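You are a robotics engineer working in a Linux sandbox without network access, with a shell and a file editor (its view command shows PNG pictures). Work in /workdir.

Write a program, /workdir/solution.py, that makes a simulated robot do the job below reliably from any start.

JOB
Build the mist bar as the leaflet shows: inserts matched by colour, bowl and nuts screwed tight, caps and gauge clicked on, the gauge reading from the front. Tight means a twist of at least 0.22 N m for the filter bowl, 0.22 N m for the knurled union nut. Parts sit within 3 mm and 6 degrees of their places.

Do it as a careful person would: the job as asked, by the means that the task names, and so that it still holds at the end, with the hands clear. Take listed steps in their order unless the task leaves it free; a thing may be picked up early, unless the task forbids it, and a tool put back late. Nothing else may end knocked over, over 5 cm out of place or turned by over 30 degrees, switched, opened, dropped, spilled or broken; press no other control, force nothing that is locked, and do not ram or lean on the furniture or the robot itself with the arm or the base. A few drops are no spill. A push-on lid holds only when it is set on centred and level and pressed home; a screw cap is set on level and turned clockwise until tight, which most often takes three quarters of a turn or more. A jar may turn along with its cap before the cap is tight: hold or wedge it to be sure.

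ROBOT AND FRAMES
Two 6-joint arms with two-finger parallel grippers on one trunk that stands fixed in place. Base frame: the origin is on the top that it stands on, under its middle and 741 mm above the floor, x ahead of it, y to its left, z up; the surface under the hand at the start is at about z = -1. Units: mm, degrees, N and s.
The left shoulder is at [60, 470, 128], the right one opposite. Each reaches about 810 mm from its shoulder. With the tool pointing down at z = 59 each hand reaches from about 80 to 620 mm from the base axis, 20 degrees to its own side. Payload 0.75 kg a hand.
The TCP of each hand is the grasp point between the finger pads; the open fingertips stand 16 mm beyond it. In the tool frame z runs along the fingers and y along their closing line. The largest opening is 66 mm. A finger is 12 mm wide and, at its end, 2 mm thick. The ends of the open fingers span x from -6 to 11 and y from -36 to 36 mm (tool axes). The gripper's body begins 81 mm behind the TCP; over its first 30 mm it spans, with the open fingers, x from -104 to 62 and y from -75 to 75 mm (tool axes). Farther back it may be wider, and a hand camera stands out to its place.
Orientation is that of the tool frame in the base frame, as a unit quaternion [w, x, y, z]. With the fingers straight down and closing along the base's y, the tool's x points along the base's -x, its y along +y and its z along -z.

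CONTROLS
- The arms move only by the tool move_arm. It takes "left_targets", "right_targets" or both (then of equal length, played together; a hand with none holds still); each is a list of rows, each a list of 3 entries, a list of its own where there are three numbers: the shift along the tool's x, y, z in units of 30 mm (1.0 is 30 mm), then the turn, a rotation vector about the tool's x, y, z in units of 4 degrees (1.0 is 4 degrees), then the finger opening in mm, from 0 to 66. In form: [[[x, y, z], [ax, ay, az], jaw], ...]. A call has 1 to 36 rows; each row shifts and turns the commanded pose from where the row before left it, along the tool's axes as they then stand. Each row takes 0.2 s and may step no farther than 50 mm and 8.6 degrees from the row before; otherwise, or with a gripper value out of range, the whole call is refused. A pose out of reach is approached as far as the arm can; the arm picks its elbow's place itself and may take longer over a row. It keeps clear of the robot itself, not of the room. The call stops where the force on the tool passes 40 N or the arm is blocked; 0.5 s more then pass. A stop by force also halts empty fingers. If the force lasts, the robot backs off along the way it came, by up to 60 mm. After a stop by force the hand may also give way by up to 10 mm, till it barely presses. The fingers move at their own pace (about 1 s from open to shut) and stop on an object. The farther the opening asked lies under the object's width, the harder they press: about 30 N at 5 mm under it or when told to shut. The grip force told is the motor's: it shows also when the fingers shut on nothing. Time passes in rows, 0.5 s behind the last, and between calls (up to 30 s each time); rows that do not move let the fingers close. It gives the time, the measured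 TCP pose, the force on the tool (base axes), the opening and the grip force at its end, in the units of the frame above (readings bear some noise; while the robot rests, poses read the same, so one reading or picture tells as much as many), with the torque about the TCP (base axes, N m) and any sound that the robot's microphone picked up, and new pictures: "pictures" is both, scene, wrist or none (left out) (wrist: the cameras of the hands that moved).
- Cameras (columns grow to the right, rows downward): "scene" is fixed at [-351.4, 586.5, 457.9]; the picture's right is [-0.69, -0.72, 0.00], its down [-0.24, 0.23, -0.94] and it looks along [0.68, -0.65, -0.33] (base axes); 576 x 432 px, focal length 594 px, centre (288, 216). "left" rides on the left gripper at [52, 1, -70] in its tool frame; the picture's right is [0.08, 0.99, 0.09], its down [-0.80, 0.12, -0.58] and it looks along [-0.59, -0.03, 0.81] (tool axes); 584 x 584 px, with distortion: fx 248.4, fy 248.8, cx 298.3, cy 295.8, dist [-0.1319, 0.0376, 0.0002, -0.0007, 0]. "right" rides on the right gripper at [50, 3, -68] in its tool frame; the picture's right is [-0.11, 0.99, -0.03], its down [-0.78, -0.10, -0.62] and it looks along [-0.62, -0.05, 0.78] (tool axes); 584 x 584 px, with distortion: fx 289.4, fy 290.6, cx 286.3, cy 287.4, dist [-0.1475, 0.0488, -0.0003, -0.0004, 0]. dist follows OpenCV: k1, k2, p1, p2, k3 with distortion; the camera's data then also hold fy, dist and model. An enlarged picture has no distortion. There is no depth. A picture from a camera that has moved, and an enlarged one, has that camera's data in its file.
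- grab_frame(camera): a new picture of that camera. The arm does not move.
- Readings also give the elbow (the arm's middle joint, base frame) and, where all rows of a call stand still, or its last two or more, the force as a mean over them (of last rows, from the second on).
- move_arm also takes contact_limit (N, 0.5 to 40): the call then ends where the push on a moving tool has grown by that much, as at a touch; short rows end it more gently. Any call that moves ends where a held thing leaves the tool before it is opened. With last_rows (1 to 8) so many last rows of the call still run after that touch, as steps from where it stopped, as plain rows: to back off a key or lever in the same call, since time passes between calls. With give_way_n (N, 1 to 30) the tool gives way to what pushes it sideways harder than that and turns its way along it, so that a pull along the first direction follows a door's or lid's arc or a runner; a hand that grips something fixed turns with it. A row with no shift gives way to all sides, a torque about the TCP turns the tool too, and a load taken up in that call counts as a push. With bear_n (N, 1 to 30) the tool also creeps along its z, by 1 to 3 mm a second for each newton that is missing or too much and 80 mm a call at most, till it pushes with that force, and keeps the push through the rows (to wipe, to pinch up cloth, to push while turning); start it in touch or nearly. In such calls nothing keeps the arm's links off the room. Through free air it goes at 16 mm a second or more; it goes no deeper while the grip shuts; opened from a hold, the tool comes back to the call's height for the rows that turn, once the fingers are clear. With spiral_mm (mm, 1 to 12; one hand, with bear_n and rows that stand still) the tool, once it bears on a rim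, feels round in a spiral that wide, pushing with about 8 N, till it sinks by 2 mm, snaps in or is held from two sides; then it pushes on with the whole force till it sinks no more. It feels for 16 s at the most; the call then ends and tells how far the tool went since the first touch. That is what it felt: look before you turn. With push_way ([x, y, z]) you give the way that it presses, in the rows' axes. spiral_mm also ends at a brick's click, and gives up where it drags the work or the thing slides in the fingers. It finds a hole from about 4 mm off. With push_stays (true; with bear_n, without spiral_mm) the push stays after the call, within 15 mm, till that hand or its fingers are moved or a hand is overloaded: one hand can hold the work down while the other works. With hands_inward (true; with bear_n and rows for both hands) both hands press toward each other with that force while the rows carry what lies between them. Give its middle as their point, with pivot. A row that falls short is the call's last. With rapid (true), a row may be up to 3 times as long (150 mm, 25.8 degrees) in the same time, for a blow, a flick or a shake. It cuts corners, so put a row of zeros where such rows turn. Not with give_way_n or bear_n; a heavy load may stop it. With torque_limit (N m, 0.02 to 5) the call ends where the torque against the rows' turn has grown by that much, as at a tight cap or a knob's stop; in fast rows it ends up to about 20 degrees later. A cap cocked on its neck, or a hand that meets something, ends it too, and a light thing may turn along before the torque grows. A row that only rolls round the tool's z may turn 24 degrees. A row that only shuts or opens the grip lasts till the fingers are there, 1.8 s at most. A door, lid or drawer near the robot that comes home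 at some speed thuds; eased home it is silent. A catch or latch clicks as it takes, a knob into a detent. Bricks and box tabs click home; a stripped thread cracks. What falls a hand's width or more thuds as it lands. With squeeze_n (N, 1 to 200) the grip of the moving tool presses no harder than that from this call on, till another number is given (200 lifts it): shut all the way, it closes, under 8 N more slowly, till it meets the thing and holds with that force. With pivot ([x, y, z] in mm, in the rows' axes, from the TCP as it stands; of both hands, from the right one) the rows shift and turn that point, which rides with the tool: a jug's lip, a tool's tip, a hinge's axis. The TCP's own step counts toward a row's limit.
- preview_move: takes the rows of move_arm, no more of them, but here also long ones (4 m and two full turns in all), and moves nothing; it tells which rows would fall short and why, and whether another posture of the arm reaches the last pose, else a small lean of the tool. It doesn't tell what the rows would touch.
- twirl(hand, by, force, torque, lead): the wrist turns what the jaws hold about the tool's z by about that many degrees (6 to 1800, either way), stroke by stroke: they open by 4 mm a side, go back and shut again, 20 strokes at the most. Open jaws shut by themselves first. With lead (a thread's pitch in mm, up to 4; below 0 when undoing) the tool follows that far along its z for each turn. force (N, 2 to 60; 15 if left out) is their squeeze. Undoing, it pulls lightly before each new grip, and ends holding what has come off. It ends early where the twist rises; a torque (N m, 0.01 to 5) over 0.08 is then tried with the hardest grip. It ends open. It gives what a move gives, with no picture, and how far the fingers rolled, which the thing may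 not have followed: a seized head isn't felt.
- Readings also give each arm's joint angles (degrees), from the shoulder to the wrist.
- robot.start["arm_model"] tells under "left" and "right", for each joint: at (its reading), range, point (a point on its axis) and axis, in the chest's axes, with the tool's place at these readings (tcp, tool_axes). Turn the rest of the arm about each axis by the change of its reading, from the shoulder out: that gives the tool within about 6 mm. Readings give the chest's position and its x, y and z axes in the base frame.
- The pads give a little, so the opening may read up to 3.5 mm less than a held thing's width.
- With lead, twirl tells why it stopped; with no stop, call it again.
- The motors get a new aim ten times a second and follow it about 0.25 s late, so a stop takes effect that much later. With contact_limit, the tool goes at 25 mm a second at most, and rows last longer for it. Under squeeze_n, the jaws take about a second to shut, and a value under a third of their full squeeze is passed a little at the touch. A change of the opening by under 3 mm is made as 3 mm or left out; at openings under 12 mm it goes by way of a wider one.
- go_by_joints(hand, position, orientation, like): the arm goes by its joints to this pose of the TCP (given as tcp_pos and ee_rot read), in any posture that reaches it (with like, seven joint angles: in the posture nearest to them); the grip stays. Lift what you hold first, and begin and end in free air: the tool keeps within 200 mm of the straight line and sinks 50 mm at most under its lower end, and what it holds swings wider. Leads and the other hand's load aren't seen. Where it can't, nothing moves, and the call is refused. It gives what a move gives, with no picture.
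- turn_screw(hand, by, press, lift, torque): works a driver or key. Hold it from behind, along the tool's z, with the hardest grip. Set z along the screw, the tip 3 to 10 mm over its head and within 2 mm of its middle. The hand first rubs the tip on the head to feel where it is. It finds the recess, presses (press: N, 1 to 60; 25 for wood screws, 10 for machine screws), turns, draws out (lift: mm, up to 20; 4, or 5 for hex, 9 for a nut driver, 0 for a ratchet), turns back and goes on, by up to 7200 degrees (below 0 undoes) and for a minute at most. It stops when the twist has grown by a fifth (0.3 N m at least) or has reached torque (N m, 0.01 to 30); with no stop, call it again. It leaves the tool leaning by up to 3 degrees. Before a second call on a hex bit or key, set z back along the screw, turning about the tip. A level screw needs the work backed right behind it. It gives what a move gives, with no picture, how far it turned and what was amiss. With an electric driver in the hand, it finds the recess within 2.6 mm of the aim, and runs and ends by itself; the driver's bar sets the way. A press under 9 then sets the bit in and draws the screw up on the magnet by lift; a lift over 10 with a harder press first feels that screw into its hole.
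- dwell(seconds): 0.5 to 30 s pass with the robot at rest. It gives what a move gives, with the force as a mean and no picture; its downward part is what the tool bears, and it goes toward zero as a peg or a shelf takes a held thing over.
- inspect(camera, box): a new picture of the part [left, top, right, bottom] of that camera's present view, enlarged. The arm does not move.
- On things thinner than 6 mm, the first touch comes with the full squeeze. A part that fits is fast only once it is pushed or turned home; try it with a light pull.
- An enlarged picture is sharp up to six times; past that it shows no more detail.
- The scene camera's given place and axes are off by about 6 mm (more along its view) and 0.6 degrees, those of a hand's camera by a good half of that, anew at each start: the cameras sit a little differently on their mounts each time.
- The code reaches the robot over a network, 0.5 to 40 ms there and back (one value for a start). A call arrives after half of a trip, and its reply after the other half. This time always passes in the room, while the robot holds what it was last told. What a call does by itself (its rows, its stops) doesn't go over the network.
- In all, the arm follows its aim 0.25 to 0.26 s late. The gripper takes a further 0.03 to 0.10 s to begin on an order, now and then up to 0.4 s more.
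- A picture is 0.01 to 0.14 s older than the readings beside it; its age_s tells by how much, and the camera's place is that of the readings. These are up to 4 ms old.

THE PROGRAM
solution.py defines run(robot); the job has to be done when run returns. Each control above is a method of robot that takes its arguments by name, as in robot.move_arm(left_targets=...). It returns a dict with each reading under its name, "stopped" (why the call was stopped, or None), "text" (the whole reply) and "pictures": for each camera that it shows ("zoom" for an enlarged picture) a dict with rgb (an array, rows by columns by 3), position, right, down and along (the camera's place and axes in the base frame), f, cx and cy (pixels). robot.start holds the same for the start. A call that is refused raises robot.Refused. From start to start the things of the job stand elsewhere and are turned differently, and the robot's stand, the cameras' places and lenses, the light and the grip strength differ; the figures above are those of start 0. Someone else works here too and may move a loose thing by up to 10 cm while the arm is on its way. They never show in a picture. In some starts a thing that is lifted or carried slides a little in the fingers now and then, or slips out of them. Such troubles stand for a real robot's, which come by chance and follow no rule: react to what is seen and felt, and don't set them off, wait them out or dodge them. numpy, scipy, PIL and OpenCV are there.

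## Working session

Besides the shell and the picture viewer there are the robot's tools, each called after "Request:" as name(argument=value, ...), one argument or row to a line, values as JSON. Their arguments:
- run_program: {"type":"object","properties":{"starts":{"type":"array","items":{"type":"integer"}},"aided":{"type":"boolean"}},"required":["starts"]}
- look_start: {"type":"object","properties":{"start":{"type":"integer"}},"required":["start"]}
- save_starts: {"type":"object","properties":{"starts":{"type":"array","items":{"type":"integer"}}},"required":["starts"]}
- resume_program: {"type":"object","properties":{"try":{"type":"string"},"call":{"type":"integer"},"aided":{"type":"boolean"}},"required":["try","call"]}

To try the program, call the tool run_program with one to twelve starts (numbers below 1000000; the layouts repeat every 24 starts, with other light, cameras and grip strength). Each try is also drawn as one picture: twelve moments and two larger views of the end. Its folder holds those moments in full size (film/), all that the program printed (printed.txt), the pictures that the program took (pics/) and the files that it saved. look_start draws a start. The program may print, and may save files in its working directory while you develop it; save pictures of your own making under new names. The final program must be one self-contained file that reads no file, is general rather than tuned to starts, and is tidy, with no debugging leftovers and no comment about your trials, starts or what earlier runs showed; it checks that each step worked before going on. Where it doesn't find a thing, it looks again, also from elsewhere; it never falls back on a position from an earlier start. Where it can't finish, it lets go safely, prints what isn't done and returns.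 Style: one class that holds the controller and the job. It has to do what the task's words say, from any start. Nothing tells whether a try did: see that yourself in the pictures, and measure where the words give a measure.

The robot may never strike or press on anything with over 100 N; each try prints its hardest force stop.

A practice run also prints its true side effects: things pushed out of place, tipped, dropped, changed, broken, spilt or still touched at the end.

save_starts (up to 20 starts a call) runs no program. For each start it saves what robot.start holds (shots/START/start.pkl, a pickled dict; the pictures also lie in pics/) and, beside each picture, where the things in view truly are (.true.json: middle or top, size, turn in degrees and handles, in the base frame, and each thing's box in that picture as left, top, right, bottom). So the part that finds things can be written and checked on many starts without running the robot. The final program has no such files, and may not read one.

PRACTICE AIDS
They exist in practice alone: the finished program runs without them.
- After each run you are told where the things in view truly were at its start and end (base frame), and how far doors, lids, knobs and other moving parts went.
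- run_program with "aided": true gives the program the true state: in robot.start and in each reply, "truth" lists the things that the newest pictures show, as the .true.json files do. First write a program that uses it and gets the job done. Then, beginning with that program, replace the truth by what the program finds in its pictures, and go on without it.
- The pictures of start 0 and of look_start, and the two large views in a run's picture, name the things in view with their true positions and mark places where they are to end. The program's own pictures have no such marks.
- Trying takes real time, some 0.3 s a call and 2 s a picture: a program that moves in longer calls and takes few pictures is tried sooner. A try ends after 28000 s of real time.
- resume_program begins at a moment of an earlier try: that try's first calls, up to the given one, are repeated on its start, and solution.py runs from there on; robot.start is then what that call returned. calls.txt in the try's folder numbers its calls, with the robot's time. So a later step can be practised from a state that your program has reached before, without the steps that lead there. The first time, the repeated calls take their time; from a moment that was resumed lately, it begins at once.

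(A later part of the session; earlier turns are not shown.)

```bash
cd /workdir && cat src/00_head.py src/05_shapes.py src/07_bench.py src/90_job.py
```

```text
"""Builds the mist bar of the leaflet with two soft arms and their hand cameras.

The arms first calibrate themselves from overlapping pictures of the bench. Every part is a
body of revolution: it is spotted by colour, located by fitting its outline to the pictures,
measured again between the fingers, fitted, and checked in place before the next one is taken.
Lengths are in mm and angles in radians unless a name says otherwise.
"""
from collections import Counter
from functools import lru_cache
from itertools import combinations, permutations, product
from types import SimpleNamespace as Record

import cv2
import numpy as np
from scipy.linalg import block_diag
from scipy.sparse import coo_matrix
from scipy.sparse.csgraph import connected_components, dijkstra
from scipy.spatial import Delaunay, cKDTree
from scipy.spatial.transform import Rotation

cv2.setNumThreads(1)

DEG = np.pi / 180
UP = np.array([0.0, 0.0, 1.0])
HANDS = ("left", "right")

# The arms: link lengths, the bend built into the upper arm, and the joints with their ranges and stiffness.
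UPPER_ARM, FOREARM, WRIST_TO_TCP, ELBOW_CRANK = 305.85, 300.0, 199.7, 11.227 * DEG
JOINTS = [0, 1, 3, 4, 5, 6]
JOINT_LOW = np.array([-170, -95, 24, -120, 14, -170]) * DEG
JOINT_HIGH = np.array([170, 67, 170, 120, 123, 170]) * DEG
STIFFNESS = np.array([250, 250, 320, 100, 100, 100]) * 1000.0
# How far friction keeps each joint behind its aim, and how the shoulder's friction and droop grow with its burden.
FRICTION = np.array([0.15, 0.7, 0.45, 0.12, 0.21, 0.09]) * DEG
BURDEN_FRICTION, BURDEN_DROOP = 0.47 * DEG, 0.8 * DEG
# Expected size of the calibration terms: joint offsets, sag, camera shift and camera turn.
CALIBRATION_SPREAD = np.r_[np.array([1, 1, 1, 2, 2, 2, .3, .3, .6, .6]) * DEG, [3.5] * 3, [0.3 * DEG] * 3]

# Views from above everything on the bench: bearing (toward the other arm), radius, and in degrees
# the hand's roll, its lean outward and its lean sideways.
TRAVEL_HEIGHT = 335.0
SURVEY = [(-20, 330, 0, 0, 0), (5, 250, 120, 0, 0), (15, 470, -25, 18, 0), (30, 380, -110, 0, 15),
          (40, 300, 20, -10, -15), (48, 520, 0, 22, 0), (60, 440, 100, 5, 0), (70, 400, -50, 0, -12),
          (78, 470, 10, 12, 10), (95, 250, 40, 0, 0), (125, 260, -20, 8, 0)]

# A finger in sections along the tool's z: its back and front (x), and its inner and outer face beyond the opening.
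FINGER = [(16, -0.5, 9, 0, 1.5), (0, -7, 13, 1.3, 8), (-20, -15, 17, 3, 17), (-37, -22, 21, 4.5, 24),
          (-55, -27, 30, 6, 27)]
# The point between the pads at which parts are held, and the middle between the fingertips.
PINCH, FINGERTIPS = (3.5, 0, 12), (4, 0, 16)
# The rest of the hand, as boxes in the tool frame.
HAND_BOXES = [((-35, -75, -112), (33, 75, -80)), ((-112, -24, -140), (-35, 24, -92)), ((33, -10, -93), (62, 10, -70)),
              ((-35, -30, -220), (25, 30, -110))]
HAND_CORNERS = np.array([list(product(*zip(*box))) for box in HAND_BOXES])
# The robot's own parts on the bench, as profiles: the base of each arm, and that of the leaning mast between them.
ARM_BASE = [(120, 0), (110, 12), (70, 12), (70, 60), (55, 62), (50, 220)]
MAST_BASE, MAST_LEAN = [(56, 0), (54, 56), (43, 58), (43, 112), (22, 114)], 0.4
SPINS = np.arange(36) * 10 * DEG
# Half the cells of a scan across an outline, and the fit's score from which a part counts as seen.
SCAN, SURE = 24, 0.28

# Profiles (radius, height) at nominal size. The bar's necks count their height from the bench.
SHAPES = {
    "seal": [(20.8, 0), (24.4, 0.6), (24.4, 7.3), (20.8, 8), (19.5, 6.7), (19.5, 1.5)],
    "screen": [(12.4, 0.8), (12.4, 8.1), (12.4, 52), (12.4, 59.2), (11.3, 60), (9.3, 58.6), (9.3, 1.4)],
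    "bowl": [(20.7, 0), (24, 0), (24, 20), (22.4, 20.3), (22.4, 57), (19.3, 60), (0, 60), (0, 54), (19.5, 54),
             (19.5, 1.5)],
    "insert": [(0, 0), (6.9, 1), (6.9, 12), (10.1, 12), (10.1, 13.9), (5.9, 13.9), (5.9, 26.8), (4.6, 28), (1.7, 28),
               (0, 28)],
    "riser": [(6.3, 0), (10.2, 1.1), (10.2, 3.1), (8.4, 3.9), (8.4, 58.5), (5, 60), (4.95, 68.8), (3.9, 70), (2.2, 70),
              (0, 70), (0, 18), (6.3, 18)],
    "nut": [(11.5, 1), (15.2, 0), (15.3, 20), (8.9, 20), (8.9, 14.6), (11.5, 14)],
    "cap": [(5.3, 0), (9, 0), (9, 15.9), (4, 20.9), (2.2, 20.9), (0, 20.9), (0, 10.6), (5.3, 10.6)],
    "gauge": [(0, 0), (4.9, 1), (4.9, 12), (8, 12), (8, 20), (20, 20), (20, 36.5), (18, 38), (2, 38), (0, 38)],
    "filter": [(0, 35), (25, 35), (25, 47.9), (19, 49), (18.8, 68.4), (15.3, 69), (14.2, 67.7), (14.2, 50), (9, 50),
               (9, 72.8), (7, 75), (0, 75)],
    "socket": [(5.3, 45), (10.9, 44.7), (10.9, 62.3), (10.3, 63), (6.8, 63), (5.3, 61.3)],
    "port": [(7.2, 45), (15.9, 45), (15.9, 46.5), (10.9, 47), (11, 62.7), (8.2, 63), (7.2, 61.9)],
}

# The tilts in degrees at which a part can rest, the height at which it shows best when it stands, and its tones.
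RESTS = {"seal": (0,), "screen": (0, 90), "bowl": (0, 88, 180), "insert": (0, 74, 108), "riser": (0, 92),
         "nut": (0, 90, 180), "cap": (0, 90), "gauge": (0, 52, 90, 180)}
TELLTALE = {"seal": 7, "screen": 58, "bowl": 40, "insert": 15, "riser": 52, "nut": 17, "cap": 15, "gauge": 37}
TONES = {"seal": ["red"], "screen": ["white"], "bowl": ["blue"], "insert": ["blue", "red", "green"],
         "riser": ["white"] * 3, "nut": ["dark"] * 3, "cap": ["yellow"] * 3, "gauge": ["white"]}

# The bar, with x from the filter toward the outlets and its front toward -y: its necks, and boxes that hold it.
NECKS = [("filter", 0), ("socket", 67.5), ("port", 129.5), ("port", 191), ("port", 252.5)]
BAR_BOXES = [((-27, -18, 0), (277, 18, 45)), ((-60, -11, 12), (292, 11, 36)), ((28, -39, 0), (46, 39, 6)),
             ((213, -39, 0), (231, 39, 6)), ((28, -21, 0), (46, 21, 48)), ((213, -21, 0), (231, 21, 48))]
BOARD_SIZES, BOARD_TOP, HOLDER_TOP = [(220, 190), (170, 170)], 10.0, 19.0

# The plan of the bench on which pictures are compared: the size of a cell, its corner and its cells along x and y.
CELL, PLAN_CORNER, PLAN_SIZE = 2.5, np.array([-350.0, -850.0]), (480, 680)

# How a part is held and fitted. pinch: the grip's height over its foot; aside: the grip's distance from its axis;
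# meets: the heights of its foot where it passes onto something; seat: that height at the end, and tight: after
# screwing; squeeze and push: forces in N; pad: the opening with which the fingertips can press on its top.
HANDLING = {
    "seal": Record(pinch=7.5, aside=21.95, width=4.9, squeeze=15, meets=[69], seat=49, tight=None, push=20, pad=41),
    "screen": Record(pinch=42, aside=0, width=24.4, squeeze=15, meets=[75], seat=50, tight=None, push=12, pad=20),
    "bowl": Record(pinch=40, aside=0, width=44.8, squeeze=200, meets=[110, 69], seat=63.5, tight=56.6, push=3, pad=0),
    "insert": Record(pinch=22.5, aside=0, width=11.8, squeeze=25, meets=[63], seat=51.5, tight=None, push=8, pad=0),
    "riser": Record(pinch=40, aside=0, width=16.8, squeeze=25, meets=[79], seat=65, tight=None, push=8, pad=0),
    "nut": Record(pinch=10.5, aside=0, width=30.8, squeeze=200, meets=[135, 110], seat=60, tight=54.3, push=3, pad=24),
    "cap": Record(pinch=7.5, aside=0, width=18, squeeze=200, meets=[135], seat=124.2, tight=None, push=10, pad=0),
    "gauge": Record(pinch=28, aside=0, width=40, squeeze=200, meets=[63], seat=52, tight=None, push=14, pad=34),
}
# Two parts are let go above their seats: the seal is pressed down from there, and a nut slides down by itself.
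RELEASE = {"seal": 66.5, "nut": 80}
GENTLE = 3
CLICKING = ("cap", "gauge")
PITCH = 2.0
TIGHT_TORQUE = 0.22
# Seen from above, the needle at rest points this far from the bar's x when the gauge reads from the front.
NEEDLE = -135 * DEG
# The angles in degrees between the hand and a part's axis: for fitting it, and for turning it over on the bench.
FITTING_TILTS = [0, 10, -10, 20, -20]
TURNING_TILTS = [38, -38, 48, -48, 60, -60, 90, -90, 135, -135]
# Sideways steps with which a part that catches on an edge is tried again.
NUDGES = np.array([(0, 0, 0), (0, 0, 0), (1, 0, 0), (-0.5, 0.9, 0), (-0.5, -0.9, 0), (-1.7, 0, 0), (0.9, 1.5, 0),
                   (0.9, -1.5, 0)])

    # ------------------------------------------------------------------ the job

    def steps_left(self):
        """The leaflet's steps that are still to be done, in its order: each a kind of part and its neck."""
        filter_neck, socket, *ports = self.necks
        steps = [(kind, filter_neck) for kind in ("seal", "screen", "bowl")]
        steps += [(kind, port) for kind in ("insert", "riser", "nut", "cap") for port in ports] + [("gauge", socket)]
        return [(kind, neck) for kind, neck in steps if all(part.kind != kind for part in neck.parts)]

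    def parts_for(self, kind, neck):
        """The loose parts of a kind that may go on a neck; an insert has to match the colour of its ring."""
        return [part for part in self.parts
                if part.kind == kind and part.neck is None and (kind != "insert" or part.tone == neck.tone)]

    def choose_part(self, kind, neck):
        """That one of like parts which leaves the least to be handed over."""
        necks = [other for needed, other in self.steps_left() if needed == kind]

        def strain(part, neck):
            reach = min(max(np.linalg.norm(thing.pose[:2, 3] - arm.shoulder[:2]) for thing in (part, neck))
                        for arm in self.arms.values())
            way = np.linalg.norm(part.pose[:2, 3] - neck.pose[:2, 3])
            return np.clip(reach, 520, 640) + 0.01 * way - 500 * (way < 15)

        return min(permutations(self.parts_for(kind, neck)), key=lambda order: sum(map(strain, order, necks)))[0]

    def stand_bowl_up(self):
        """A bowl that lies on its side would roll away at a touch of its board."""
        for bowl in 3 * self.parts_for("bowl", self.necks[0]):
            self.search("bowl")
            if abs(bowl.pose[2, 2]) < 0.5:
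                move = self.approach(bowl, self.necks[0])
                self.pick(bowl, move)
                self.set_down(move.arm, move.goal)

    def do_step(self, kind, neck):
        self.stand_bowl_up()
        self.search(kind)
        part = self.choose_part(kind, neck)
        for _ in range(5):
            move = self.approach(part, neck)
            if self.in_line(part, neck) and not part.stuck:
                break
            self.pick(part, move)
            if move.last:
                self.mount(move.arm, neck, move.goal)
                break
            self.set_down(move.arm, move.goal)
        else:
            raise RuntimeError(f"the {kind} can't be brought into a good grip")
        self.send_home(move.arm, part, neck)
        if HANDLING[kind].tight:
            self.screw(move.arm, part, neck)
        part.neck = neck
        neck.parts.append(part)

    def put_aside(self, arm):
        """Set the held part down on a bare spot, in the resting pose that is nearest to how it hangs."""
        part = arm.load
        self.lift_load(arm)
        part.pose = self.tool(arm) @ arm.grip
        x, y, _ = axis = part.pose[:3, 2]
        tilt = min(np.array(RESTS[part.kind]) * DEG, key=lambda tilt: abs(tilt - angle_between(axis, UP)))
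        spin = frame((about_z(np.arctan2(y, x)) @ about_y(angle_between(axis, UP))).T @ part.pose[:3, :3])
        goals = [self.resting(part.kind, part.tone, tilt, yaw, spot).pose @ spin
                 for spot in self.free_spots(part) for yaw in SPINS[::3]]
        obstacles, jaw = self.obstacles(), self.width(part) + 9
        goal = min(goals, key=lambda goal: self.awkwardness(arm, self.carrying(arm, goal), jaw, 30, obstacles))
        self.set_down(arm, goal, measured=False)

    def free_hands(self):
        """Put down what is held, and lift the hands off the work."""
        for arm in self.arms.values():
            if arm.load:
                self.put_aside(arm)
            elif self.tool(arm)[2, 3] < 170:
                self.let_go(arm, 60)

    def shows_on(self, part, neck):
        """Whether a part shows on a neck, from one of three sides."""
        for sway in (0, 20, -20):
            arm = self.point_at(self.middle(part), 120, 0, sway)
            if self.fit_on_neck(part, neck, self.measure_neck(arm, neck, part)):
                return True
        return False

    def check_neck(self, kind, neck):
        """See what is on a neck: the part that was to go there, or else those before it. What isn't there is forgotten."""
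        fitted = neck.parts
        strays = [part for part in self.parts_for(kind, neck) if part.pose is None or self.is_over(part, neck)]
        for count, part in list(enumerate(fitted + strays[:1]))[::-1]:
            neck.parts, part.neck = fitted[:count], None
            part.pose = self.seat_of(part, neck) if part.pose is None else part.pose
            if self.shows_on(part, neck):
                if count < len(fitted) and self.in_line(part, neck):
                    neck.parts, part.neck = fitted[:count + 1], neck
                return
            self.forget(part)

    def recover(self, kind, neck):
        """Make a fresh start after a setback."""
        near = any(np.linalg.norm((self.tool(arm) - neck.pose)[:2, 3]) < 60 for arm in self.arms.values())
        self.free_hands()
        if near:
            self.check_neck(kind, neck)

    def assemble(self):
        """Work through the steps, and take one up again after a setback unless it has had too many."""
        setbacks, troubled = Counter(), None
        while self.steps_left():
            kind, neck = troubled or self.steps_left()[0]
            try:
                (self.recover if troubled else self.do_step)(kind, neck)
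                troubled = None
            except Exception as setback:
                print("Setback:", setback)
                troubled = kind, neck
                setbacks[kind, id(neck)] += 4 if isinstance(setback, LookupError) else 1
                if setbacks[kind, id(neck)] > 7:
                    raise

    def withdraw(self):
        """Let go of everything and take the hands away from the work."""
        for _ in range(3):
            try:
                self.free_hands()
                for arm in sorted(self.arms.values(), key=lambda arm: self.tool(arm)[2, 3]):
                    self.park(arm)
                return
            except Exception as setback:
                print("Setback:", setback)

    def build(self):
        try:
            self.survey()
            self.assemble()
            print("The mist bar is built.")
        except Exception as trouble:
            left = [kind for kind, _ in self.steps_left()] if self.necks else list(TONES)
            print(f"Given up: {trouble}. Not fitted: {', '.join(left)}.")
        self.withdraw()


def run(robot):
    MistBarBuilder(robot).build()
```

```bash
cd /workdir && cat src/80_handle.py
```

```text
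    # ------------------------------------------------------------------ close looks

    def look(self, arm, things, margin):
        """An enlarged picture of things, with some room around them."""
        angles = np.arange(8) * np.pi / 4
        view = self.snap(arm, np.vstack([
            carried(thing.pose, circle(self.radius(thing) + margin, level, angles)) for thing in things
            for level in (SHAPES[thing.kind][0][1] * self.scale - margin, self.height(thing) + margin)]))
        if arm.load and arm.load is not things[0]:
            view.held = [Record(kind=arm.load.kind, pose=view.tool @ arm.grip)]
        return view

    def neighbours(self, thing):
        """What stands near enough to hide some of a thing."""
        return [other for other in self.placed()
                if other is not thing and np.linalg.norm(other.pose[:2, 3] - thing.pose[:2, 3]) < 80]

    @staticmethod
    def sure(part):
        """The score from which a part counts as seen on the bar or in the hand, where a dark nut shows poorly."""
        return SURE - (0.1 if part.kind == "nut" else 0.02)

    def forget(self, part):
        """Forget a part's place, so that it is looked for again."""
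        self.misses.append((part.kind, self.middle(part)))
        part.pose = None

    def lose(self, part, why):
        self.forget(part)
        raise RuntimeError(f"the {part.kind} {why}")

    def lose_load(self, arm):
        part, arm.load = arm.load, None
        part.pose = self.tool(arm) @ arm.grip
        self.lose(part, "slipped out of the fingers")

    def colours(self, view, thing, points):
        """The colours at those of a thing's points that a view shows, and which these are."""
        points = carried(thing.pose, points * self.scale)
        seen = self.in_sight(view, points, [thing])
        column, row = project(view, points[seen]).round().astype(int).T
        return view.rgb[row, column].astype(float), seen

    def read_needle(self, view, gauge):
        """Turn a gauge's pose so that its x runs along the red needle. Returns whether the needle shows."""
        angles, radii = np.arange(360) * DEG, np.linspace(5, 12, 15)
        colours, seen = self.colours(view, gauge, circle(radii, 38, angles[:, None]).reshape(-1, 3))
        redness = np.zeros(len(seen))
        redness[seen] = colours[:, 0] - colours[:, 1]
        redness[seen] -= np.median(redness[seen]) if seen.any() else 0
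        redness = redness.reshape(len(angles), -1).mean(1)
        if redness.max() < 12:
            return False
        weights = np.maximum(0, redness - redness.max() / 2) * (np.abs(wrapped(angles - angles[redness.argmax()])) < 0.4)
        gauge.pose = gauge.pose @ frame(about_z(np.angle(weights @ np.exp(1j * angles))))
        return True

    def locate(self, arm, part):
        """Measure a loose part from close by, trying it both ways round."""
        view = self.look(arm, [part], 14)
        flipped = Record(kind=part.kind, pose=part.pose @ frame(about_y(np.pi), UP * self.height(part)))
        if abs(part.pose[2, 2]) < 0.1:
            middle = frame(origin=self.middle(part))
            flipped.pose = middle @ frame(about_z(np.pi)) @ inverse(middle) @ part.pose
        freedom, hiding = self.resting_freedom(part, (5, 5, 2), 0.12), self.neighbours(part)
        score = self.fit([part], [view], freedom, (10, 4, 1.5), hiding)
        if part.kind not in ("seal", "screen"):
            rival = self.fit([flipped], [view], freedom, (10, 4, 1.5), hiding)
            if rival > score + 0.03 * (part.pose[2, 2] > 0.9):
                part.pose, score = flipped.pose, rival
        if score < SURE:
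            self.lose(part, "isn't where it was seen")
        if part.kind == "gauge":
            self.read_needle(view, part)

    def refit(self, part, view, trials, least):
        """Fit a part to a view in several trials, each a pose to start from, a freedom, a reach and a handicap by which
        it has to beat the others. The far-fetched ones are left out if an early one is good. Returns whether it shows."""
        best, hiding = least, self.neighbours(part)
        for pose, freedom, reach, handicap in trials:
            if handicap > 0.1 and best > least + 0.12:
                break
            guess = Record(kind=part.kind, pose=pose)
            worth = self.fit([guess], [view], freedom, (reach, min(reach, 3), 1.2), hiding) - handicap
            if worth > best:
                best, part.pose = worth, guess.pose
        if part.kind == "gauge":
            self.read_needle(view, part)
        return best > least

    def measure_grip(self, arm, doubt=0.15):
        """Measure how the held part sits between the fingers, where it may have slid or swung."""
        part = arm.load
        part.pose = self.tool(arm) @ arm.grip
        view = self.look(arm, [part], 9)
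        freedom = freedoms((1.5, 0.7, 1.5), (1.5 * DEG, 4 * DEG, 0), axes=view.tool)
        pinch = view.tool @ frame(origin=PINCH)
        trials = [(part.pose, size * freedom, max(1.2, 4 * size), handicap)
                  for size, handicap in ((doubt, 0), (1.2, 0.04), (3, 0.08))]
        trials += [(pinch @ frame(about_y(swung * DEG), UP * slid) @ inverse(pinch) @ part.pose, 2 * freedom, 8, 0.12)
                   for slid, swung in product((0, 7), (0, 20, -20, 45, -45))]
        if not self.refit(part, view, trials, self.sure(part)):
            if self.opening(arm) < max(1.5, self.width(part) - 6):
                self.lose_load(arm)
            raise RuntimeError(f"the {part.kind} can't be made out between the fingers")
        arm.grip = inverse(view.tool) @ part.pose

    def measure_neck(self, arm, neck, *more):
        """Measure a neck together with what is on it. Returns the view."""
        stack = [neck, *neck.parts, *more]
        view = self.look(arm, stack, 8)
        self.fit(stack, [view], freedoms((1.5, 1.5, 0.5)), (5, 3, 1.5))
        return view

    def fit_on_neck(self, part, neck, view):
        """Whether a view shows a part on its neck: where it is expected, or else higher, lower or askew."""
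        how, freedom = HANDLING[part.kind], freedoms((1.5, 1.5, 3), (5 * DEG, 5 * DEG, 0))
        levels = np.arange(how.tight or how.seat, how.meets[0] + 4, 7) * self.scale
        trials = [(part.pose, freedoms((0.7, 0.7, 2), (DEG, DEG, 0)), 6, 0), (part.pose, freedom, 8, 0.08)]
        trials += [(neck.pose @ frame(turn(tilt), UP * level), freedom, 8, 0.14)
                   for tilt in [0 * UP, *circle(16 * DEG, 0, np.arange(6) * np.pi / 3)] for level in levels]
        return self.refit(part, view, trials, self.sure(part))

    def is_over(self, part, thing, distance=20):
        return np.linalg.norm(self.middle(part)[:2] - thing.pose[:2, 3]) < distance

    def in_line(self, part, neck):
        """Whether a part stands upright on its neck's axis, at least as low as where it meets it."""
        return (self.is_over(part, neck, 3) and part.pose[2, 2] > np.cos(6 * DEG)
                and self.level(part, neck) < HANDLING[part.kind].meets[-1] + 3)

    def at_level(self, neck, level):
        return shifted(neck.pose, UP * level * self.scale)

    def level(self, part, neck):
        """The height of a part's foot over the bench, at nominal size."""
        return (part.pose[2, 3] - neck.pose[2, 3]) / self.scale

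    def measure_thread(self, part, neck, view):
        """Put a threaded part at the level where it suits a view best as one body with its neck."""
        def score(level):
            pair = [Record(kind=neck.kind, pose=neck.pose), Record(kind=part.kind, pose=self.at_level(neck, level))]
            return self.fit(pair, [view], freedoms((1.5, 1.5, 0.5)), (4, 1.5), neck.parts)

        levels = np.arange(HANDLING[part.kind].tight - 3, HANDLING[part.kind].seat + 7)
        scores = np.array([score(level) for level in levels])
        part.pose = self.at_level(neck, np.average(levels, weights=np.maximum(0, scores - scores.max() + 0.04)))

    def measure_fitted(self, arm, part, neck):
        """See that a part stands on its neck, and measure its level there."""
        how = HANDLING[part.kind]
        self.set_jaw(arm, 2 * self.radius(part) + 16)
        view = self.look(arm, [part], 14)
        if not self.fit_on_neck(part, neck, view):
            self.lose(part, "isn't on its seat")
        if how.tight and self.is_over(part, neck, 6) and self.level(part, neck) < how.seat + 7:
            self.measure_thread(part, neck, view)
        if not self.in_line(part, neck):
            raise RuntimeError(f"the {part.kind} sits askew")
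        return self.level(part, neck)

    # ------------------------------------------------------------------ handling

    def press(self, arm, goal, force, depth=np.inf, beyond=3.0):
        """Lower the tool to a pose or a little beyond it, pushing harder as it meets resistance: gently at first,
        and with up to a force over the last part of the way. A click ends it. Returns the way left."""
        def above(height):
            return self.motors_for(arm, shifted(goal, UP * height))

        give = arm_jacobian(arm.shoulder, above(0), goal[:3, 3])[2] / STIFFNESS
        band, downward = self.friction(arm, above(0)), (above(-3) - above(0)) / (0.08 * DEG)
        lead = np.clip(np.clip(arm.aim - self.joints(arm), -band, band) + band * downward, -band, band)
        push, stalls = 0.0, 0
        left = target = self.tool(arm)[2, 3] - goal[2, 3]
        for _ in range(40):
            lead += (0.1 if stalls else 0.4) * (above(left) - self.joints(arm))
            target = min(target, left - np.clip(left + 1, 0, 3))
            aim = above(target) + lead - give * push
            stopped = self.play(arm, [(arm.aim + aim) / 2, aim], free=False)
            before, left = left, self.tool(arm)[2, 3] - goal[2, 3]
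            stalls = stalls + 1 if before - left < 0.8 else 0
            most = force if left < depth else min(force, GENTLE)
            held_up = stalls >= 2 and (self.push_on(arm) > most + 4 or push > most + 10)
            if stopped or self.clicked or held_up or left < -beyond or self.push_on(arm) > 36:
                break
            push += (3 if most <= GENTLE else 4.5) if stalls else -min(push, 2.0) * (before - left > 4)
        self.play(arm, np.linspace(arm.aim, self.joints(arm), 3), free=False)
        return left

    def miss(self, arm, tool):
        """How far the point between the pads is from where a tool pose has it."""
        return carried(self.tool(arm), PINCH) - carried(tool, PINCH)

    def reach_down(self, arm, tool, rise):
        """Come down onto a tool pose from some way above it."""
        self.glide(arm, self.backed(tool, rise))
        self.settle(arm, self.backed(tool, rise), across=1.5, along=4)
        self.glide(arm, tool, 7)
        self.settle(arm, tool, PINCH, across=0.8, along=1.0, tries=5)
        if np.linalg.norm(self.miss(arm, tool)) > 5:
            raise RuntimeError("the fingers are held up on their way down")

    def close_on(self, arm, part):
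        arm.jaw = 0.0
        self.play(arm, [arm.aim], free=False, squeeze_n=HANDLING[part.kind].squeeze)
        if not self.holds(arm, part):
            self.lose(part, "isn't felt between the fingers")

    def let_go(self, arm, rise):
        """Open the fingers a little and lift them off what they held."""
        if arm.load:
            arm.load.pose, arm.load = self.tool(arm) @ arm.grip, None
        if arm.jaw == 0:
            self.set_jaw(arm, max(14.0, self.opening(arm) + 9))
        self.rise(arm, rise)

    def rise(self, arm, distance):
        """Lift the tool, as far as the arm reaches."""
        tool = self.tool(arm)
        path = self.line(arm, tool, self.backed(tool, distance), 8) if distance > 3 else []
        self.follow(arm, [q for q in path if self.in_range(q, -4 * DEG)])

    def lift_load(self, arm):
        """Lift the held part off the bench, and off whatever it is threaded on."""
        part = arm.load
        part.pose = self.tool(arm) @ arm.grip
        tops = [thing.pose[2, 3] + self.height(thing) for thing in self.placed() if self.is_over(part, thing)]
        self.rise(arm, max([45] + [top + 12 - part.pose[2, 3] for top in tops]))

    def approach(self, part, neck):
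        """Bring a hand over a loose part and locate it from there. Returns the move that is to be made with it."""
        for _ in range(4):
            move, before = self.plan_move(part, neck), part.pose
            move.arm.jaw = min(66.0, self.width(part) + 30)
            self.travel(move.arm, self.backed(before @ inverse(move.grip), 55))
            self.locate(move.arm, part)
            change = inverse(before) @ part.pose
            if np.linalg.norm(change[:3, 3]) < 6 and np.linalg.norm(turn_of(change)) < 8 * DEG:
                return move
        raise RuntimeError(f"the {part.kind} doesn't keep still")

    def pick(self, part, move):
        arm, tool = move.arm, part.pose @ inverse(move.grip)
        jaws = np.minimum(66, self.width(part) + np.array([9] if part.kind == "seal" else [22, 14, 8]))
        q, obstacles = self.motors_for(arm, tool), self.obstacles(but=part)
        rooms = np.array([self.clearance(arm, q, jaw, obstacles) for jaw in jaws])
        self.set_jaw(arm, jaws[np.argmax(rooms >= min(2.0, rooms.max()))])
        self.reach_down(arm, tool, 12 if part.kind in ("seal", "insert") else 24)
        self.close_on(arm, part)
        self.clicked = part.stuck = False
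        arm.load, arm.grip = part, inverse(self.tool(arm)) @ part.pose
        arm.grip[1, 3] = move.grip[1, 3]
        self.lift_load(arm)
        self.measure_grip(arm, doubt=1)

    def carrying(self, arm, goal):
        """The tool pose that brings the held part to a pose."""
        return goal @ inverse(arm.grip)

    def set_down(self, arm, goal, measured=True):
        """Put the held part down on the bench."""
        self.travel(arm, shifted(self.carrying(arm, goal), 35 * UP))
        if measured:
            self.measure_grip(arm)
        tool = self.carrying(arm, goal)
        hover = shifted(tool, (6 if measured else 20) * UP)
        self.glide(arm, hover, 8)
        self.settle(arm, hover, arm.grip[:3, 3], across=2, along=2)
        self.press(arm, tool, GENTLE)
        self.let_go(arm, 50)

    def over_neck(self, arm, neck, goal, level):
        """The tool pose that holds the part's foot at a nominal height on the axis of what stands on a neck."""
        guide = next((part for part in neck.parts if part.kind == "riser" and level > 90), neck).pose
        height = neck.pose[2, 3] + level * self.scale
        return self.carrying(arm, frame(goal[:3, :3], np.r_[carried(guide, UP * (height - guide[2, 3]))[:2], height]))

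    def sight_neck(self, arm, neck, goal):
        """Measure a neck with the load swung aside from over it, and then line the load up with it."""
        def room(pose):
            return self.clearance(arm, self.reachable(arm, pose), self.opening(arm), obstacles, loaded=True)

        top = max(self.level(thing, neck) + self.height(thing) / self.scale for thing in [neck] + neck.parts)
        obstacles, wrist = self.obstacles(), frame(origin=-WRIST_TO_TCP * UP)
        swings = [wrist @ frame(about_y(-angle * DEG)) @ inverse(wrist) for angle in (8, 7, 6)]
        hovers = [self.over_neck(arm, neck, goal, top + lift) for lift in range(20, 110, 10)]
        hover = next((pose for pose in hovers if room(pose @ swings[0]) >= min(8, room(hovers[0]))), hovers[-1])
        for swing in swings:
            self.travel(arm, hover @ swing)
            before, view = neck.pose, self.measure_neck(arm, neck)
            if np.linalg.norm((neck.pose - before)[:2, 3]) < 1.2:
                break
        for part in [part for part in neck.parts if part.kind in ("screen", "insert", "riser")][-1:]:
            freedom = freedoms((0.6, 0.6, 0.3), (DEG, DEG, 0))
            if self.fit([part], [view], freedom, (3, 1.2), self.neighbours(part)) < SURE - 0.08:
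                raise RuntimeError(f"the {part.kind} doesn't show on its neck")
        self.measure_grip(arm)
        if angle_between(self.carrying(arm, goal)[:3, 2], hover[:3, 2]) > 12 * DEG:
            raise RuntimeError(f"the {arm.load.kind} has swung between the fingers")
        self.travel(arm, self.over_neck(arm, neck, goal, top + 13))
        self.settle(arm, self.over_neck(arm, neck, goal, top + 11), arm.grip[:3, 3], across=1.5, along=4)

    def pass_onto(self, arm, neck, goal, meet):
        """Lower the held part over the edge that it meets at some height, feeling around if it catches there.
        From the last such edge it goes on to where it is let go."""
        part = arm.load
        how = HANDLING[part.kind]
        end = RELEASE.get(part.kind, how.seat) if meet == how.meets[-1] else meet - 7
        force, beyond = (how.push, 3.0) if end == how.seat else (GENTLE, -1.0)
        for tries, nudge in enumerate(NUDGES):
            if meet == how.meets[0] and tries in (0, 2):
                self.sight_neck(arm, neck, goal)
            hover = shifted(self.over_neck(arm, neck, goal, meet + 4), nudge)
            self.glide(arm, hover, 6)
            if meet == how.meets[0] or tries:
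                self.measure_grip(arm)
            hover = shifted(self.over_neck(arm, neck, goal, meet + 3.5), nudge)
            self.settle(arm, hover, arm.grip[:3, 3], across=0.45, along=2)
            low = shifted(self.over_neck(arm, neck, goal, end), nudge)
            left = self.press(arm, low, force, meet - end - 3, beyond)
            if self.clicked or left < max(3.0, meet - end - 4) or part.kind == "seal":
                return
        raise RuntimeError(f"the {part.kind} catches on its way down")

    def press_home(self, arm, part, seat, force):
        """Press on a part's top with the fingertips."""
        how, rotation = HANDLING[part.kind], self.tool(arm)[:3, :3]
        top = seat[:3, 3] + UP * self.height(part)
        lowest = FINGERTIPS - np.array([np.clip(40 * rotation[2, 0], -3.5, 3.5), 0, 0])
        tool = frame(rotation, top - rotation @ lowest)
        above = shifted(tool, UP * (max(0.0, part.pose[2, 3] - seat[2, 3]) + 5))
        self.glide(arm, shifted(above, 8 * UP), 8)
        self.set_jaw(arm, max(3.0, how.pad * self.scale))
        self.glide(arm, above, 5)
        self.settle(arm, above, lowest, across=0.6)
        part.pose[2, 3] = seat[2, 3] + max(0.0, self.press(arm, tool, force, beyond=5))
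        self.rise(arm, 30)

    def mount(self, arm, neck, goal):
        """Set the held part on its neck, push it down and let go of it."""
        part = arm.load
        how, slides = HANDLING[part.kind], part.kind == "nut"
        for meet in how.meets:
            self.pass_onto(arm, neck, goal, meet)
        self.let_go(arm, self.height(part) - how.pinch + (3 if slides else 18))
        if slides or self.level(part, neck) < how.seat:
            part.pose[:3, 3] = self.seat_of(part, neck)[:3, 3]

    def send_home(self, arm, part, neck):
        """Look at a part on its neck, and press on it, harder each time, till it is down on its seat or has clicked."""
        how = HANDLING[part.kind]
        for force in (24, 27, 30, 32, None) if how.push > 8 else (10, 14, 18, None):
            proud = self.measure_fitted(arm, part, neck) - how.seat
            if self.clicked or proud < (3.8 if how.tight else 2.0) and not (part.kind in CLICKING and force):
                return
            if force:
                self.press_home(arm, part, self.seat_of(part, neck), force)
        part.stuck = True
        raise RuntimeError(f"the {part.kind} doesn't go home")

    def twist_on(self, arm, part):
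        """The torque about its axis with which a part resists a clockwise turn."""
        lever = (self.tool(arm)[:3, 3] - part.pose[:3, 3]) / 1000
        return self.reading[arm.name + "_wrist_torque"][2] + np.cross(lever, self.reading[arm.name + "_force"])[2]

    def holds(self, arm, part):
        return max(1.5, self.width(part) - 4.5) < self.opening(arm) < self.width(part) + 2.5

    def stroke(self, arm, part, neck, tilt, spins, drags):
        """Turn a part clockwise in short steps, and in shorter ones where it resists, till the stroke ends, the twist
        is well beyond tight or the fingers begin to slide off. Returns the last spin and the highest twist."""
        (spin, last), resists, most = spins, False, 0.0
        while most < 1.7 * TIGHT_TORQUE and spin > last + (-5 if resists else 1) * DEG:
            step = 2 * DEG if resists else min(12 * DEG, spin - last)
            level = max(HANDLING[part.kind].tight, self.level(part, neck) - PITCH * step / (2 * np.pi))
            spin, part.pose = spin - step, self.at_level(neck, level)
            tool = self.holding(part, tilt, spin)
            stopped = self.follow(arm, [self.motors_for(arm, tool)], free=False)
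            if stopped or np.linalg.norm(self.miss(arm, tool)[:2]) > 4.5 or not self.holds(arm, part):
                break
            twist = self.twist_on(arm, part) - np.median(drags)
            most = max(most, twist)
            resists = twist > (0.3 if resists else 0.5) * TIGHT_TORQUE or most > TIGHT_TORQUE
            drags += [] if resists else [self.twist_on(arm, part)]
        return spin, most

    def screw(self, arm, part, neck):
        """Turn a part that rests on its thread clockwise, stroke by stroke, till it is tight."""
        how = HANDLING[part.kind]
        part.pose = self.at_level(neck, np.clip(self.level(part, neck), how.tight, how.seat))
        top = max(thing.pose[2, 3] + self.height(thing) for thing in neck.parts + [part]) + 32
        self.rise(arm, top - self.tool(arm)[2, 3])
        arm, tilt, (first, last) = self.plan_strokes(part, arm)
        arm.jaw, twist, drags = self.width(part) + 8, 0.0, [0.06] * 3
        self.travel(arm, self.raised(self.holding(part, tilt, first), top))
        self.reach_down(arm, self.holding(part, tilt, first), 24)
        for _ in range(int(12 * np.pi / (first - last)) + 5):
            self.close_on(arm, part)
            spin, twist = self.stroke(arm, part, neck, tilt, (first, last), drags)
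            self.set_jaw(arm, self.width(part) + 8)
            if twist > 1.5 * TIGHT_TORQUE:
                break
            if np.linalg.norm(self.miss(arm, self.holding(part, tilt, spin))[:2]) > 6:
                raise RuntimeError(f"the fingers slid off the {part.kind}")
            back = [self.holding(part, tilt, spin) for spin in np.arange(first, spin, -7 * DEG)[::-1]]
            self.follow(arm, [self.motors_for(arm, tool) for tool in back])
            self.settle(arm, back[-1], PINCH, across=0.8, along=1.0, tries=4)
        self.rise(arm, 28)
        proud = min(self.level(part, neck) + 1, self.measure_fitted(arm, part, neck)) - how.tight
        self.rise(arm, top - self.tool(arm)[2, 3])
        if twist < 1.5 * TIGHT_TORQUE or proud > 3:
            raise RuntimeError(f"the {part.kind} didn't screw down tight")
```

```bash
cd /workdir && cat src/70_plan.py
```

```text
    # ------------------------------------------------------------------ keeping clear

    def obstacles(self, but=None):
        """Points on all that stands on the bench."""
        return np.vstack(self.fixtures + [carried(thing.pose, skin(thing.kind) * self.scale) for thing in self.placed(but)])

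    def clearance(self, arm, q, jaw, obstacles, loaded=False):
        """How far the hand, the forearm and perhaps the load keep from obstacles and the bench, beyond a margin."""
        tool, joints, _ = arm_chain(arm.shoulder, q + self.joint_error(arm, q))
        local = (obstacles - tool[:3, 3]) @ tool[:3, :3]
        body = local[(local[:, 2] < -30) & (np.abs(local[:, 1]) < 120)]
        near = local[(local[:, 2] < 110) & (np.abs(local[:, 0]) < 80) & (np.abs(local[:, 1]) < 100)]
        gaps = [np.maximum(low - body, body - high).max(1) - 5 for low, high in HAND_BOXES]
        x, y, z = near[:, 0], np.abs(near[:, 1]) - jaw / 2, near[:, 2]
        levels, *faces = np.array(FINGER[::-1]).T
        back, front, inner, outer = (np.interp(z, levels, face) for face in faces)
        gaps.append(np.max([back - x, x - front, inner - y, y - outer, z - 16, -80 - z], 0) - 2.5)
        high = obstacles[obstacles[:, 2] > min(joints[2:4, 2]) - 90] - joints[2]
        forearm = unit(joints[3] - joints[2])
        gaps.append(np.linalg.norm(high - np.outer(np.clip(high @ forearm, 0, FOREARM), forearm), axis=1) - 45)
        for corners, margin in ((finger_corners(jaw, 1), 0), (finger_corners(jaw, -1), 0), (HAND_CORNERS, 6)):
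            corners = carried(tool, corners.reshape(-1, 3))
            gaps.append(corners[:, 2] - self.floor(corners) - margin)
        if loaded and arm.load:
            x, y, z = carried(inverse(arm.grip), near).T
            gaps.append(np.max([np.hypot(x, y) - self.radius(arm.load), -z, z - self.height(arm.load)], 0) - 2.5)
        return np.concatenate(gaps + [[30.0]]).min()

    @staticmethod
    def raised(pose, height):
        return shifted(pose, UP * max(0.0, height - pose[2, 3]))

    def reachable(self, arm, pose):
        """Motor angles for a pose, drawn in toward the shoulder and leaned as far as the arm needs."""
        inward = unit((arm.shoulder - pose[:3, 3]) * (1, 1, 0))
        for drawn in range(0, 400, 8):
            q = self.motors_for(arm, shifted(pose, inward * drawn))
            if q[2] > JOINT_LOW[2]:
                break
        return np.clip(q, JOINT_LOW, JOINT_HIGH)

    def parking(self, arm):
        return self.reachable(arm, self.outlook(arm, 0, 260, 0, 0, 0))

    def route_room(self, arm, route, obstacles):
        """The least room along a route, where more is asked the farther the tool is from both of its ends."""
        corners = [arm.aim] + route
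        path = np.vstack([np.linspace(a, b, int(np.abs((b - a) * (1, 1, 1, 1, 1, 0.3)).max() / (2.5 * DEG)) + 2)
                          for a, b in zip(corners[:-1], corners[1:])])
        places = np.array([arm_chain(arm.shoulder, q)[0][:3, 3] for q in path])
        asked = np.clip(0.3 * np.linalg.norm(places[:, None] - places[[0, -1]], axis=2).min(1), 0, 22)
        jaw = max(self.opening(arm), arm.jaw)
        room = np.array([self.clearance(arm, q, jaw, obstacles, loaded=True) for q in path]) - asked
        return room.min() - min(room[0], room[-1], 6)

    def route_to(self, arm, end):
        """Swing to motor angles by the lowest route that keeps clear."""
        obstacles, best = self.obstacles(), (-np.inf, None)
        ends = self.tool(arm), self.tool_at(arm, end)
        for height in (0, 150, 195, 240, 290, 350, 400):
            route = [self.reachable(arm, self.raised(pose, height)) for pose in ends if pose[2, 3] < height] + [end]
            room = self.route_room(arm, route, obstacles)
            if room > best[0] + 0.5:
                best = room, route
            if room > -1:
                break
        self.swing(arm, best[1], np.interp(np.linalg.norm((ends[1] - ends[0])[:3, 3]), (50, 150), (15, 40)))

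    def park(self, arm):
        if np.abs(self.joints(arm) - self.parking(arm)).max() > 8 * DEG:
            self.route_to(arm, self.parking(arm))

    def travel(self, arm, goal):
        """Bring one hand to a pose, or as near as it gets, with the other one out of the way."""
        self.park(self.other(arm))
        self.route_to(arm, self.reachable(arm, goal))

    # ------------------------------------------------------------------ choosing grips

    def width(self, part):
        return HANDLING[part.kind].width * self.scale

    def grip_on(self, part, tilt, spin):
        """A part's pose in the tool frame, with the hand tilted against its axis and spun about it."""
        how, rotation = HANDLING[part.kind], about_y(np.pi + tilt * DEG)
        depth = 8 if part.kind == "bowl" else 12 if abs(tilt) < 30 else 13.5
        origin = (PINCH[0], 0, depth) - rotation @ (0, how.aside, how.pinch) * self.scale
        return frame(rotation @ about_z(-spin), origin)

    def holding(self, part, tilt, spin):
        """The tool pose for such a grip on a part where it is."""
        return part.pose @ inverse(self.grip_on(part, tilt, spin))

    @staticmethod
    def backed(tool, distance):
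        """A tool pose drawn back upward, square to the fingers' closing line."""
        return shifted(tool, unit(UP - tool[:3, 1] * tool[2, 1]) * distance)

    def awkwardness(self, arm, tool, jaw, rise, obstacles):
        """A cost for coming down to a tool pose from some way above it: for little room, and for joints near their ends."""
        if tool[2, 2] > -0.45 or abs(tool[2, 1]) > 0.55:
            return np.inf
        ends = [self.motors_for(arm, self.backed(tool, back)) for back in (0, rise)]
        slack = min(np.minimum(q - JOINT_LOW, JOINT_HIGH - q).min() for q in ends) / DEG
        room = np.inf
        for q in np.linspace(*ends, int(rise / 30) + 2) if slack > 0 else ():
            room = min(room, self.clearance(arm, q, jaw, obstacles))
            if room < -1.5:
                break
        if slack <= 0 or room < -1.5:
            return np.inf
        return (np.interp(room, (-1.5, 0, 2, 10), (25, 6, 2, 0)) + np.interp(slack, (0, 5, 20), (8, 3, 0))
                + 15 * abs(tool[2, 1]) + abs(ends[0][3]) + 0.2 * abs(ends[0][5]))

    def spin_costs(self, arm, part, pose, tilt, rise):
        """The awkwardness of holding a part at a pose, for each of the spins."""
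        obstacles = self.obstacles(but=part)
        away = np.linalg.norm(obstacles[:, :2] - pose[:2, 3], axis=1)
        obstacles = obstacles[away < 130 + 1.3 * obstacles[:, 2] + abs(tilt)]
        tools = [pose @ inverse(self.grip_on(part, tilt, spin)) for spin in SPINS]
        return np.array([self.awkwardness(arm, tool, self.width(part) + 8, rise, obstacles) for tool in tools])

    def seat_of(self, part, neck):
        """A part's pose when it has been set on its neck."""
        return neck.pose @ frame(about_z(NEEDLE), UP * HANDLING[part.kind].seat * self.scale)

    def free_spots(self, part):
        """Bare places on the bench where a part can be set down: in easy reach of either arm, and of both."""
        obstacles, shoulders = self.obstacles(but=part), np.array([arm.shoulder[:2] for arm in self.arms.values()])
        spots = np.array(list(product(np.arange(-100, 620, 12.0), np.arange(-480, 481, 12.0), [self.table])))
        bench = Delaunay(np.vstack([obstacles[obstacles[:, 2] < 5], *[board.corners for board in self.boards]])[:, :2])
        spots = spots[(bench.find_simplex(spots[:, :2]) >= 0) & (self.floor(spots, self.radius(part) + 20) <= self.table)]
        room = cKDTree(obstacles[:, :2]).query(spots[:, :2])[0] - self.radius(part)
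        costs = np.interp(room, (10, 25, 70), (500, 40, 0)) + 0.04 * np.linalg.norm(spots - part.pose[:3, 3], axis=1)
        strain = np.interp(np.linalg.norm(spots[:, None, :2] - shoulders, axis=2), (150, 330, 450, 560, 900),
                           (60, 0, 0, 25, 400))
        chosen = []
        for reach in 2 * [*strain.T, strain.sum(1)]:
            chosen.append(spots[np.argmin(costs + reach)])
            costs += 30 * (np.linalg.norm(spots - chosen[-1], axis=1) < 70)
        return chosen

    def cheapest_move(self, part, poses, tilts, rise):
        """The first move on the cheapest way of a part from the first of these poses to the last, by way of the others."""
        rises = [30] * (len(poses) - 1) + [rise]
        costs, moves = np.full((len(poses), len(poses)), np.inf), {}
        for arm, tilt in product(self.arms.values(), tilts):
            spins = [self.spin_costs(arm, part, pose, tilt, up) for pose, up in zip(poses, rises)
                     if pose is not poses[-1] or tilt in FITTING_TILTS]
            for (i, take), (j, give) in permutations(enumerate(spins), 2):
                a, b = [(take + give).argmin()] * 2 if part.kind == "gauge" else (take.argmin(), give.argmin())
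                cost = 25 + take[a] + give[b] + 0.4 * min(abs(tilt), 25)
                if cost < costs[i, j]:
                    costs[i, j] = cost
                    moves[i, j] = Record(arm=arm, grip=self.grip_on(part, tilt, SPINS[a]), last=j == len(poses) - 1,
                                         goal=poses[j] @ frame(about_z(SPINS[b] - SPINS[a])))
        totals, onward = dijkstra(np.where(np.isfinite(costs), costs, 0).T.copy(), indices=len(poses) - 1,
                                  return_predecessors=True)
        return totals[0], moves.get((0, onward[0]))

    def plan_move(self, part, neck):
        """The next move of a part toward its neck: straight there if a hand can, else to a better pose on the bench."""
        how, seat = HANDLING[part.kind], self.seat_of(part, neck)
        if part.kind in RELEASE:
            seat = self.at_level(neck, RELEASE[part.kind] + 3)
        rise = neck.pose[2, 3] + how.meets[0] * self.scale + 14 - seat[2, 3]
        for tilts, enough in (([0], 36), (FITTING_TILTS, 56)):
            cost, move = self.cheapest_move(part, [part.pose, seat], tilts, rise)
            if cost < enough:
                return move
        spots = self.free_spots(part)
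        standing = [self.resting(part.kind, part.tone, 0, 2.0 * k, spot) for k, spot in enumerate(spots)]
        lying = [self.resting(part.kind, part.tone, tilt * DEG, np.arctan2(*(arm.shoulder - spot)[1::-1]) + yaw, spot)
                 for tilt in RESTS[part.kind][1:2] for arm, spot in zip(self.arms.values(), spots)
                 for yaw in (2.2, np.pi, -2.2)]
        upright = part.pose[2, 2] > 0.95
        for rests, tilts, enough in ((standing, FITTING_TILTS + ([] if upright else TURNING_TILTS[:6]), 95),
                                     (standing + lying, FITTING_TILTS + TURNING_TILTS, np.inf)):
            cost, move = self.cheapest_move(part, [part.pose] + [rest.pose for rest in rests] + [seat], tilts, rise)
            if cost < enough:
                return move
        self.lose(part, "can't be taken where it was seen")

    def plan_strokes(self, part, present):
        """The arm, the tilt, and the first and last spin of the longest clockwise stroke that keeps clear."""
        best = Record(worth=0)
        for tilt, arm in product(FITTING_TILTS, (present, self.other(present))):
            if best.worth > 17 - 0.7 * abs(tilt):
                break
            costs = self.spin_costs(arm, part, part.pose, tilt, 20)
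            rolls = [self.motors_for(arm, part.pose @ inverse(self.grip_on(part, tilt, spin)))[5] for spin in SPINS]
            for first, length in product(range(len(SPINS)), range(3, 25)):
                run = first - np.arange(length + 1)
                worth = (min(length, 9) + 0.3 * length + 10) - 0.7 * abs(tilt) - costs[run].max()
                if worth > best.worth and np.abs(np.diff(np.take(rolls, run))).max() < 1:
                    best = Record(worth=worth, arm=arm, tilt=tilt, spins=SPINS[first] - np.array([0, length * SPINS[1]]))
        if not best.worth:
            raise RuntimeError(f"no hand has room to turn the {part.kind}")
        return best.arm, best.tilt, best.spins
```

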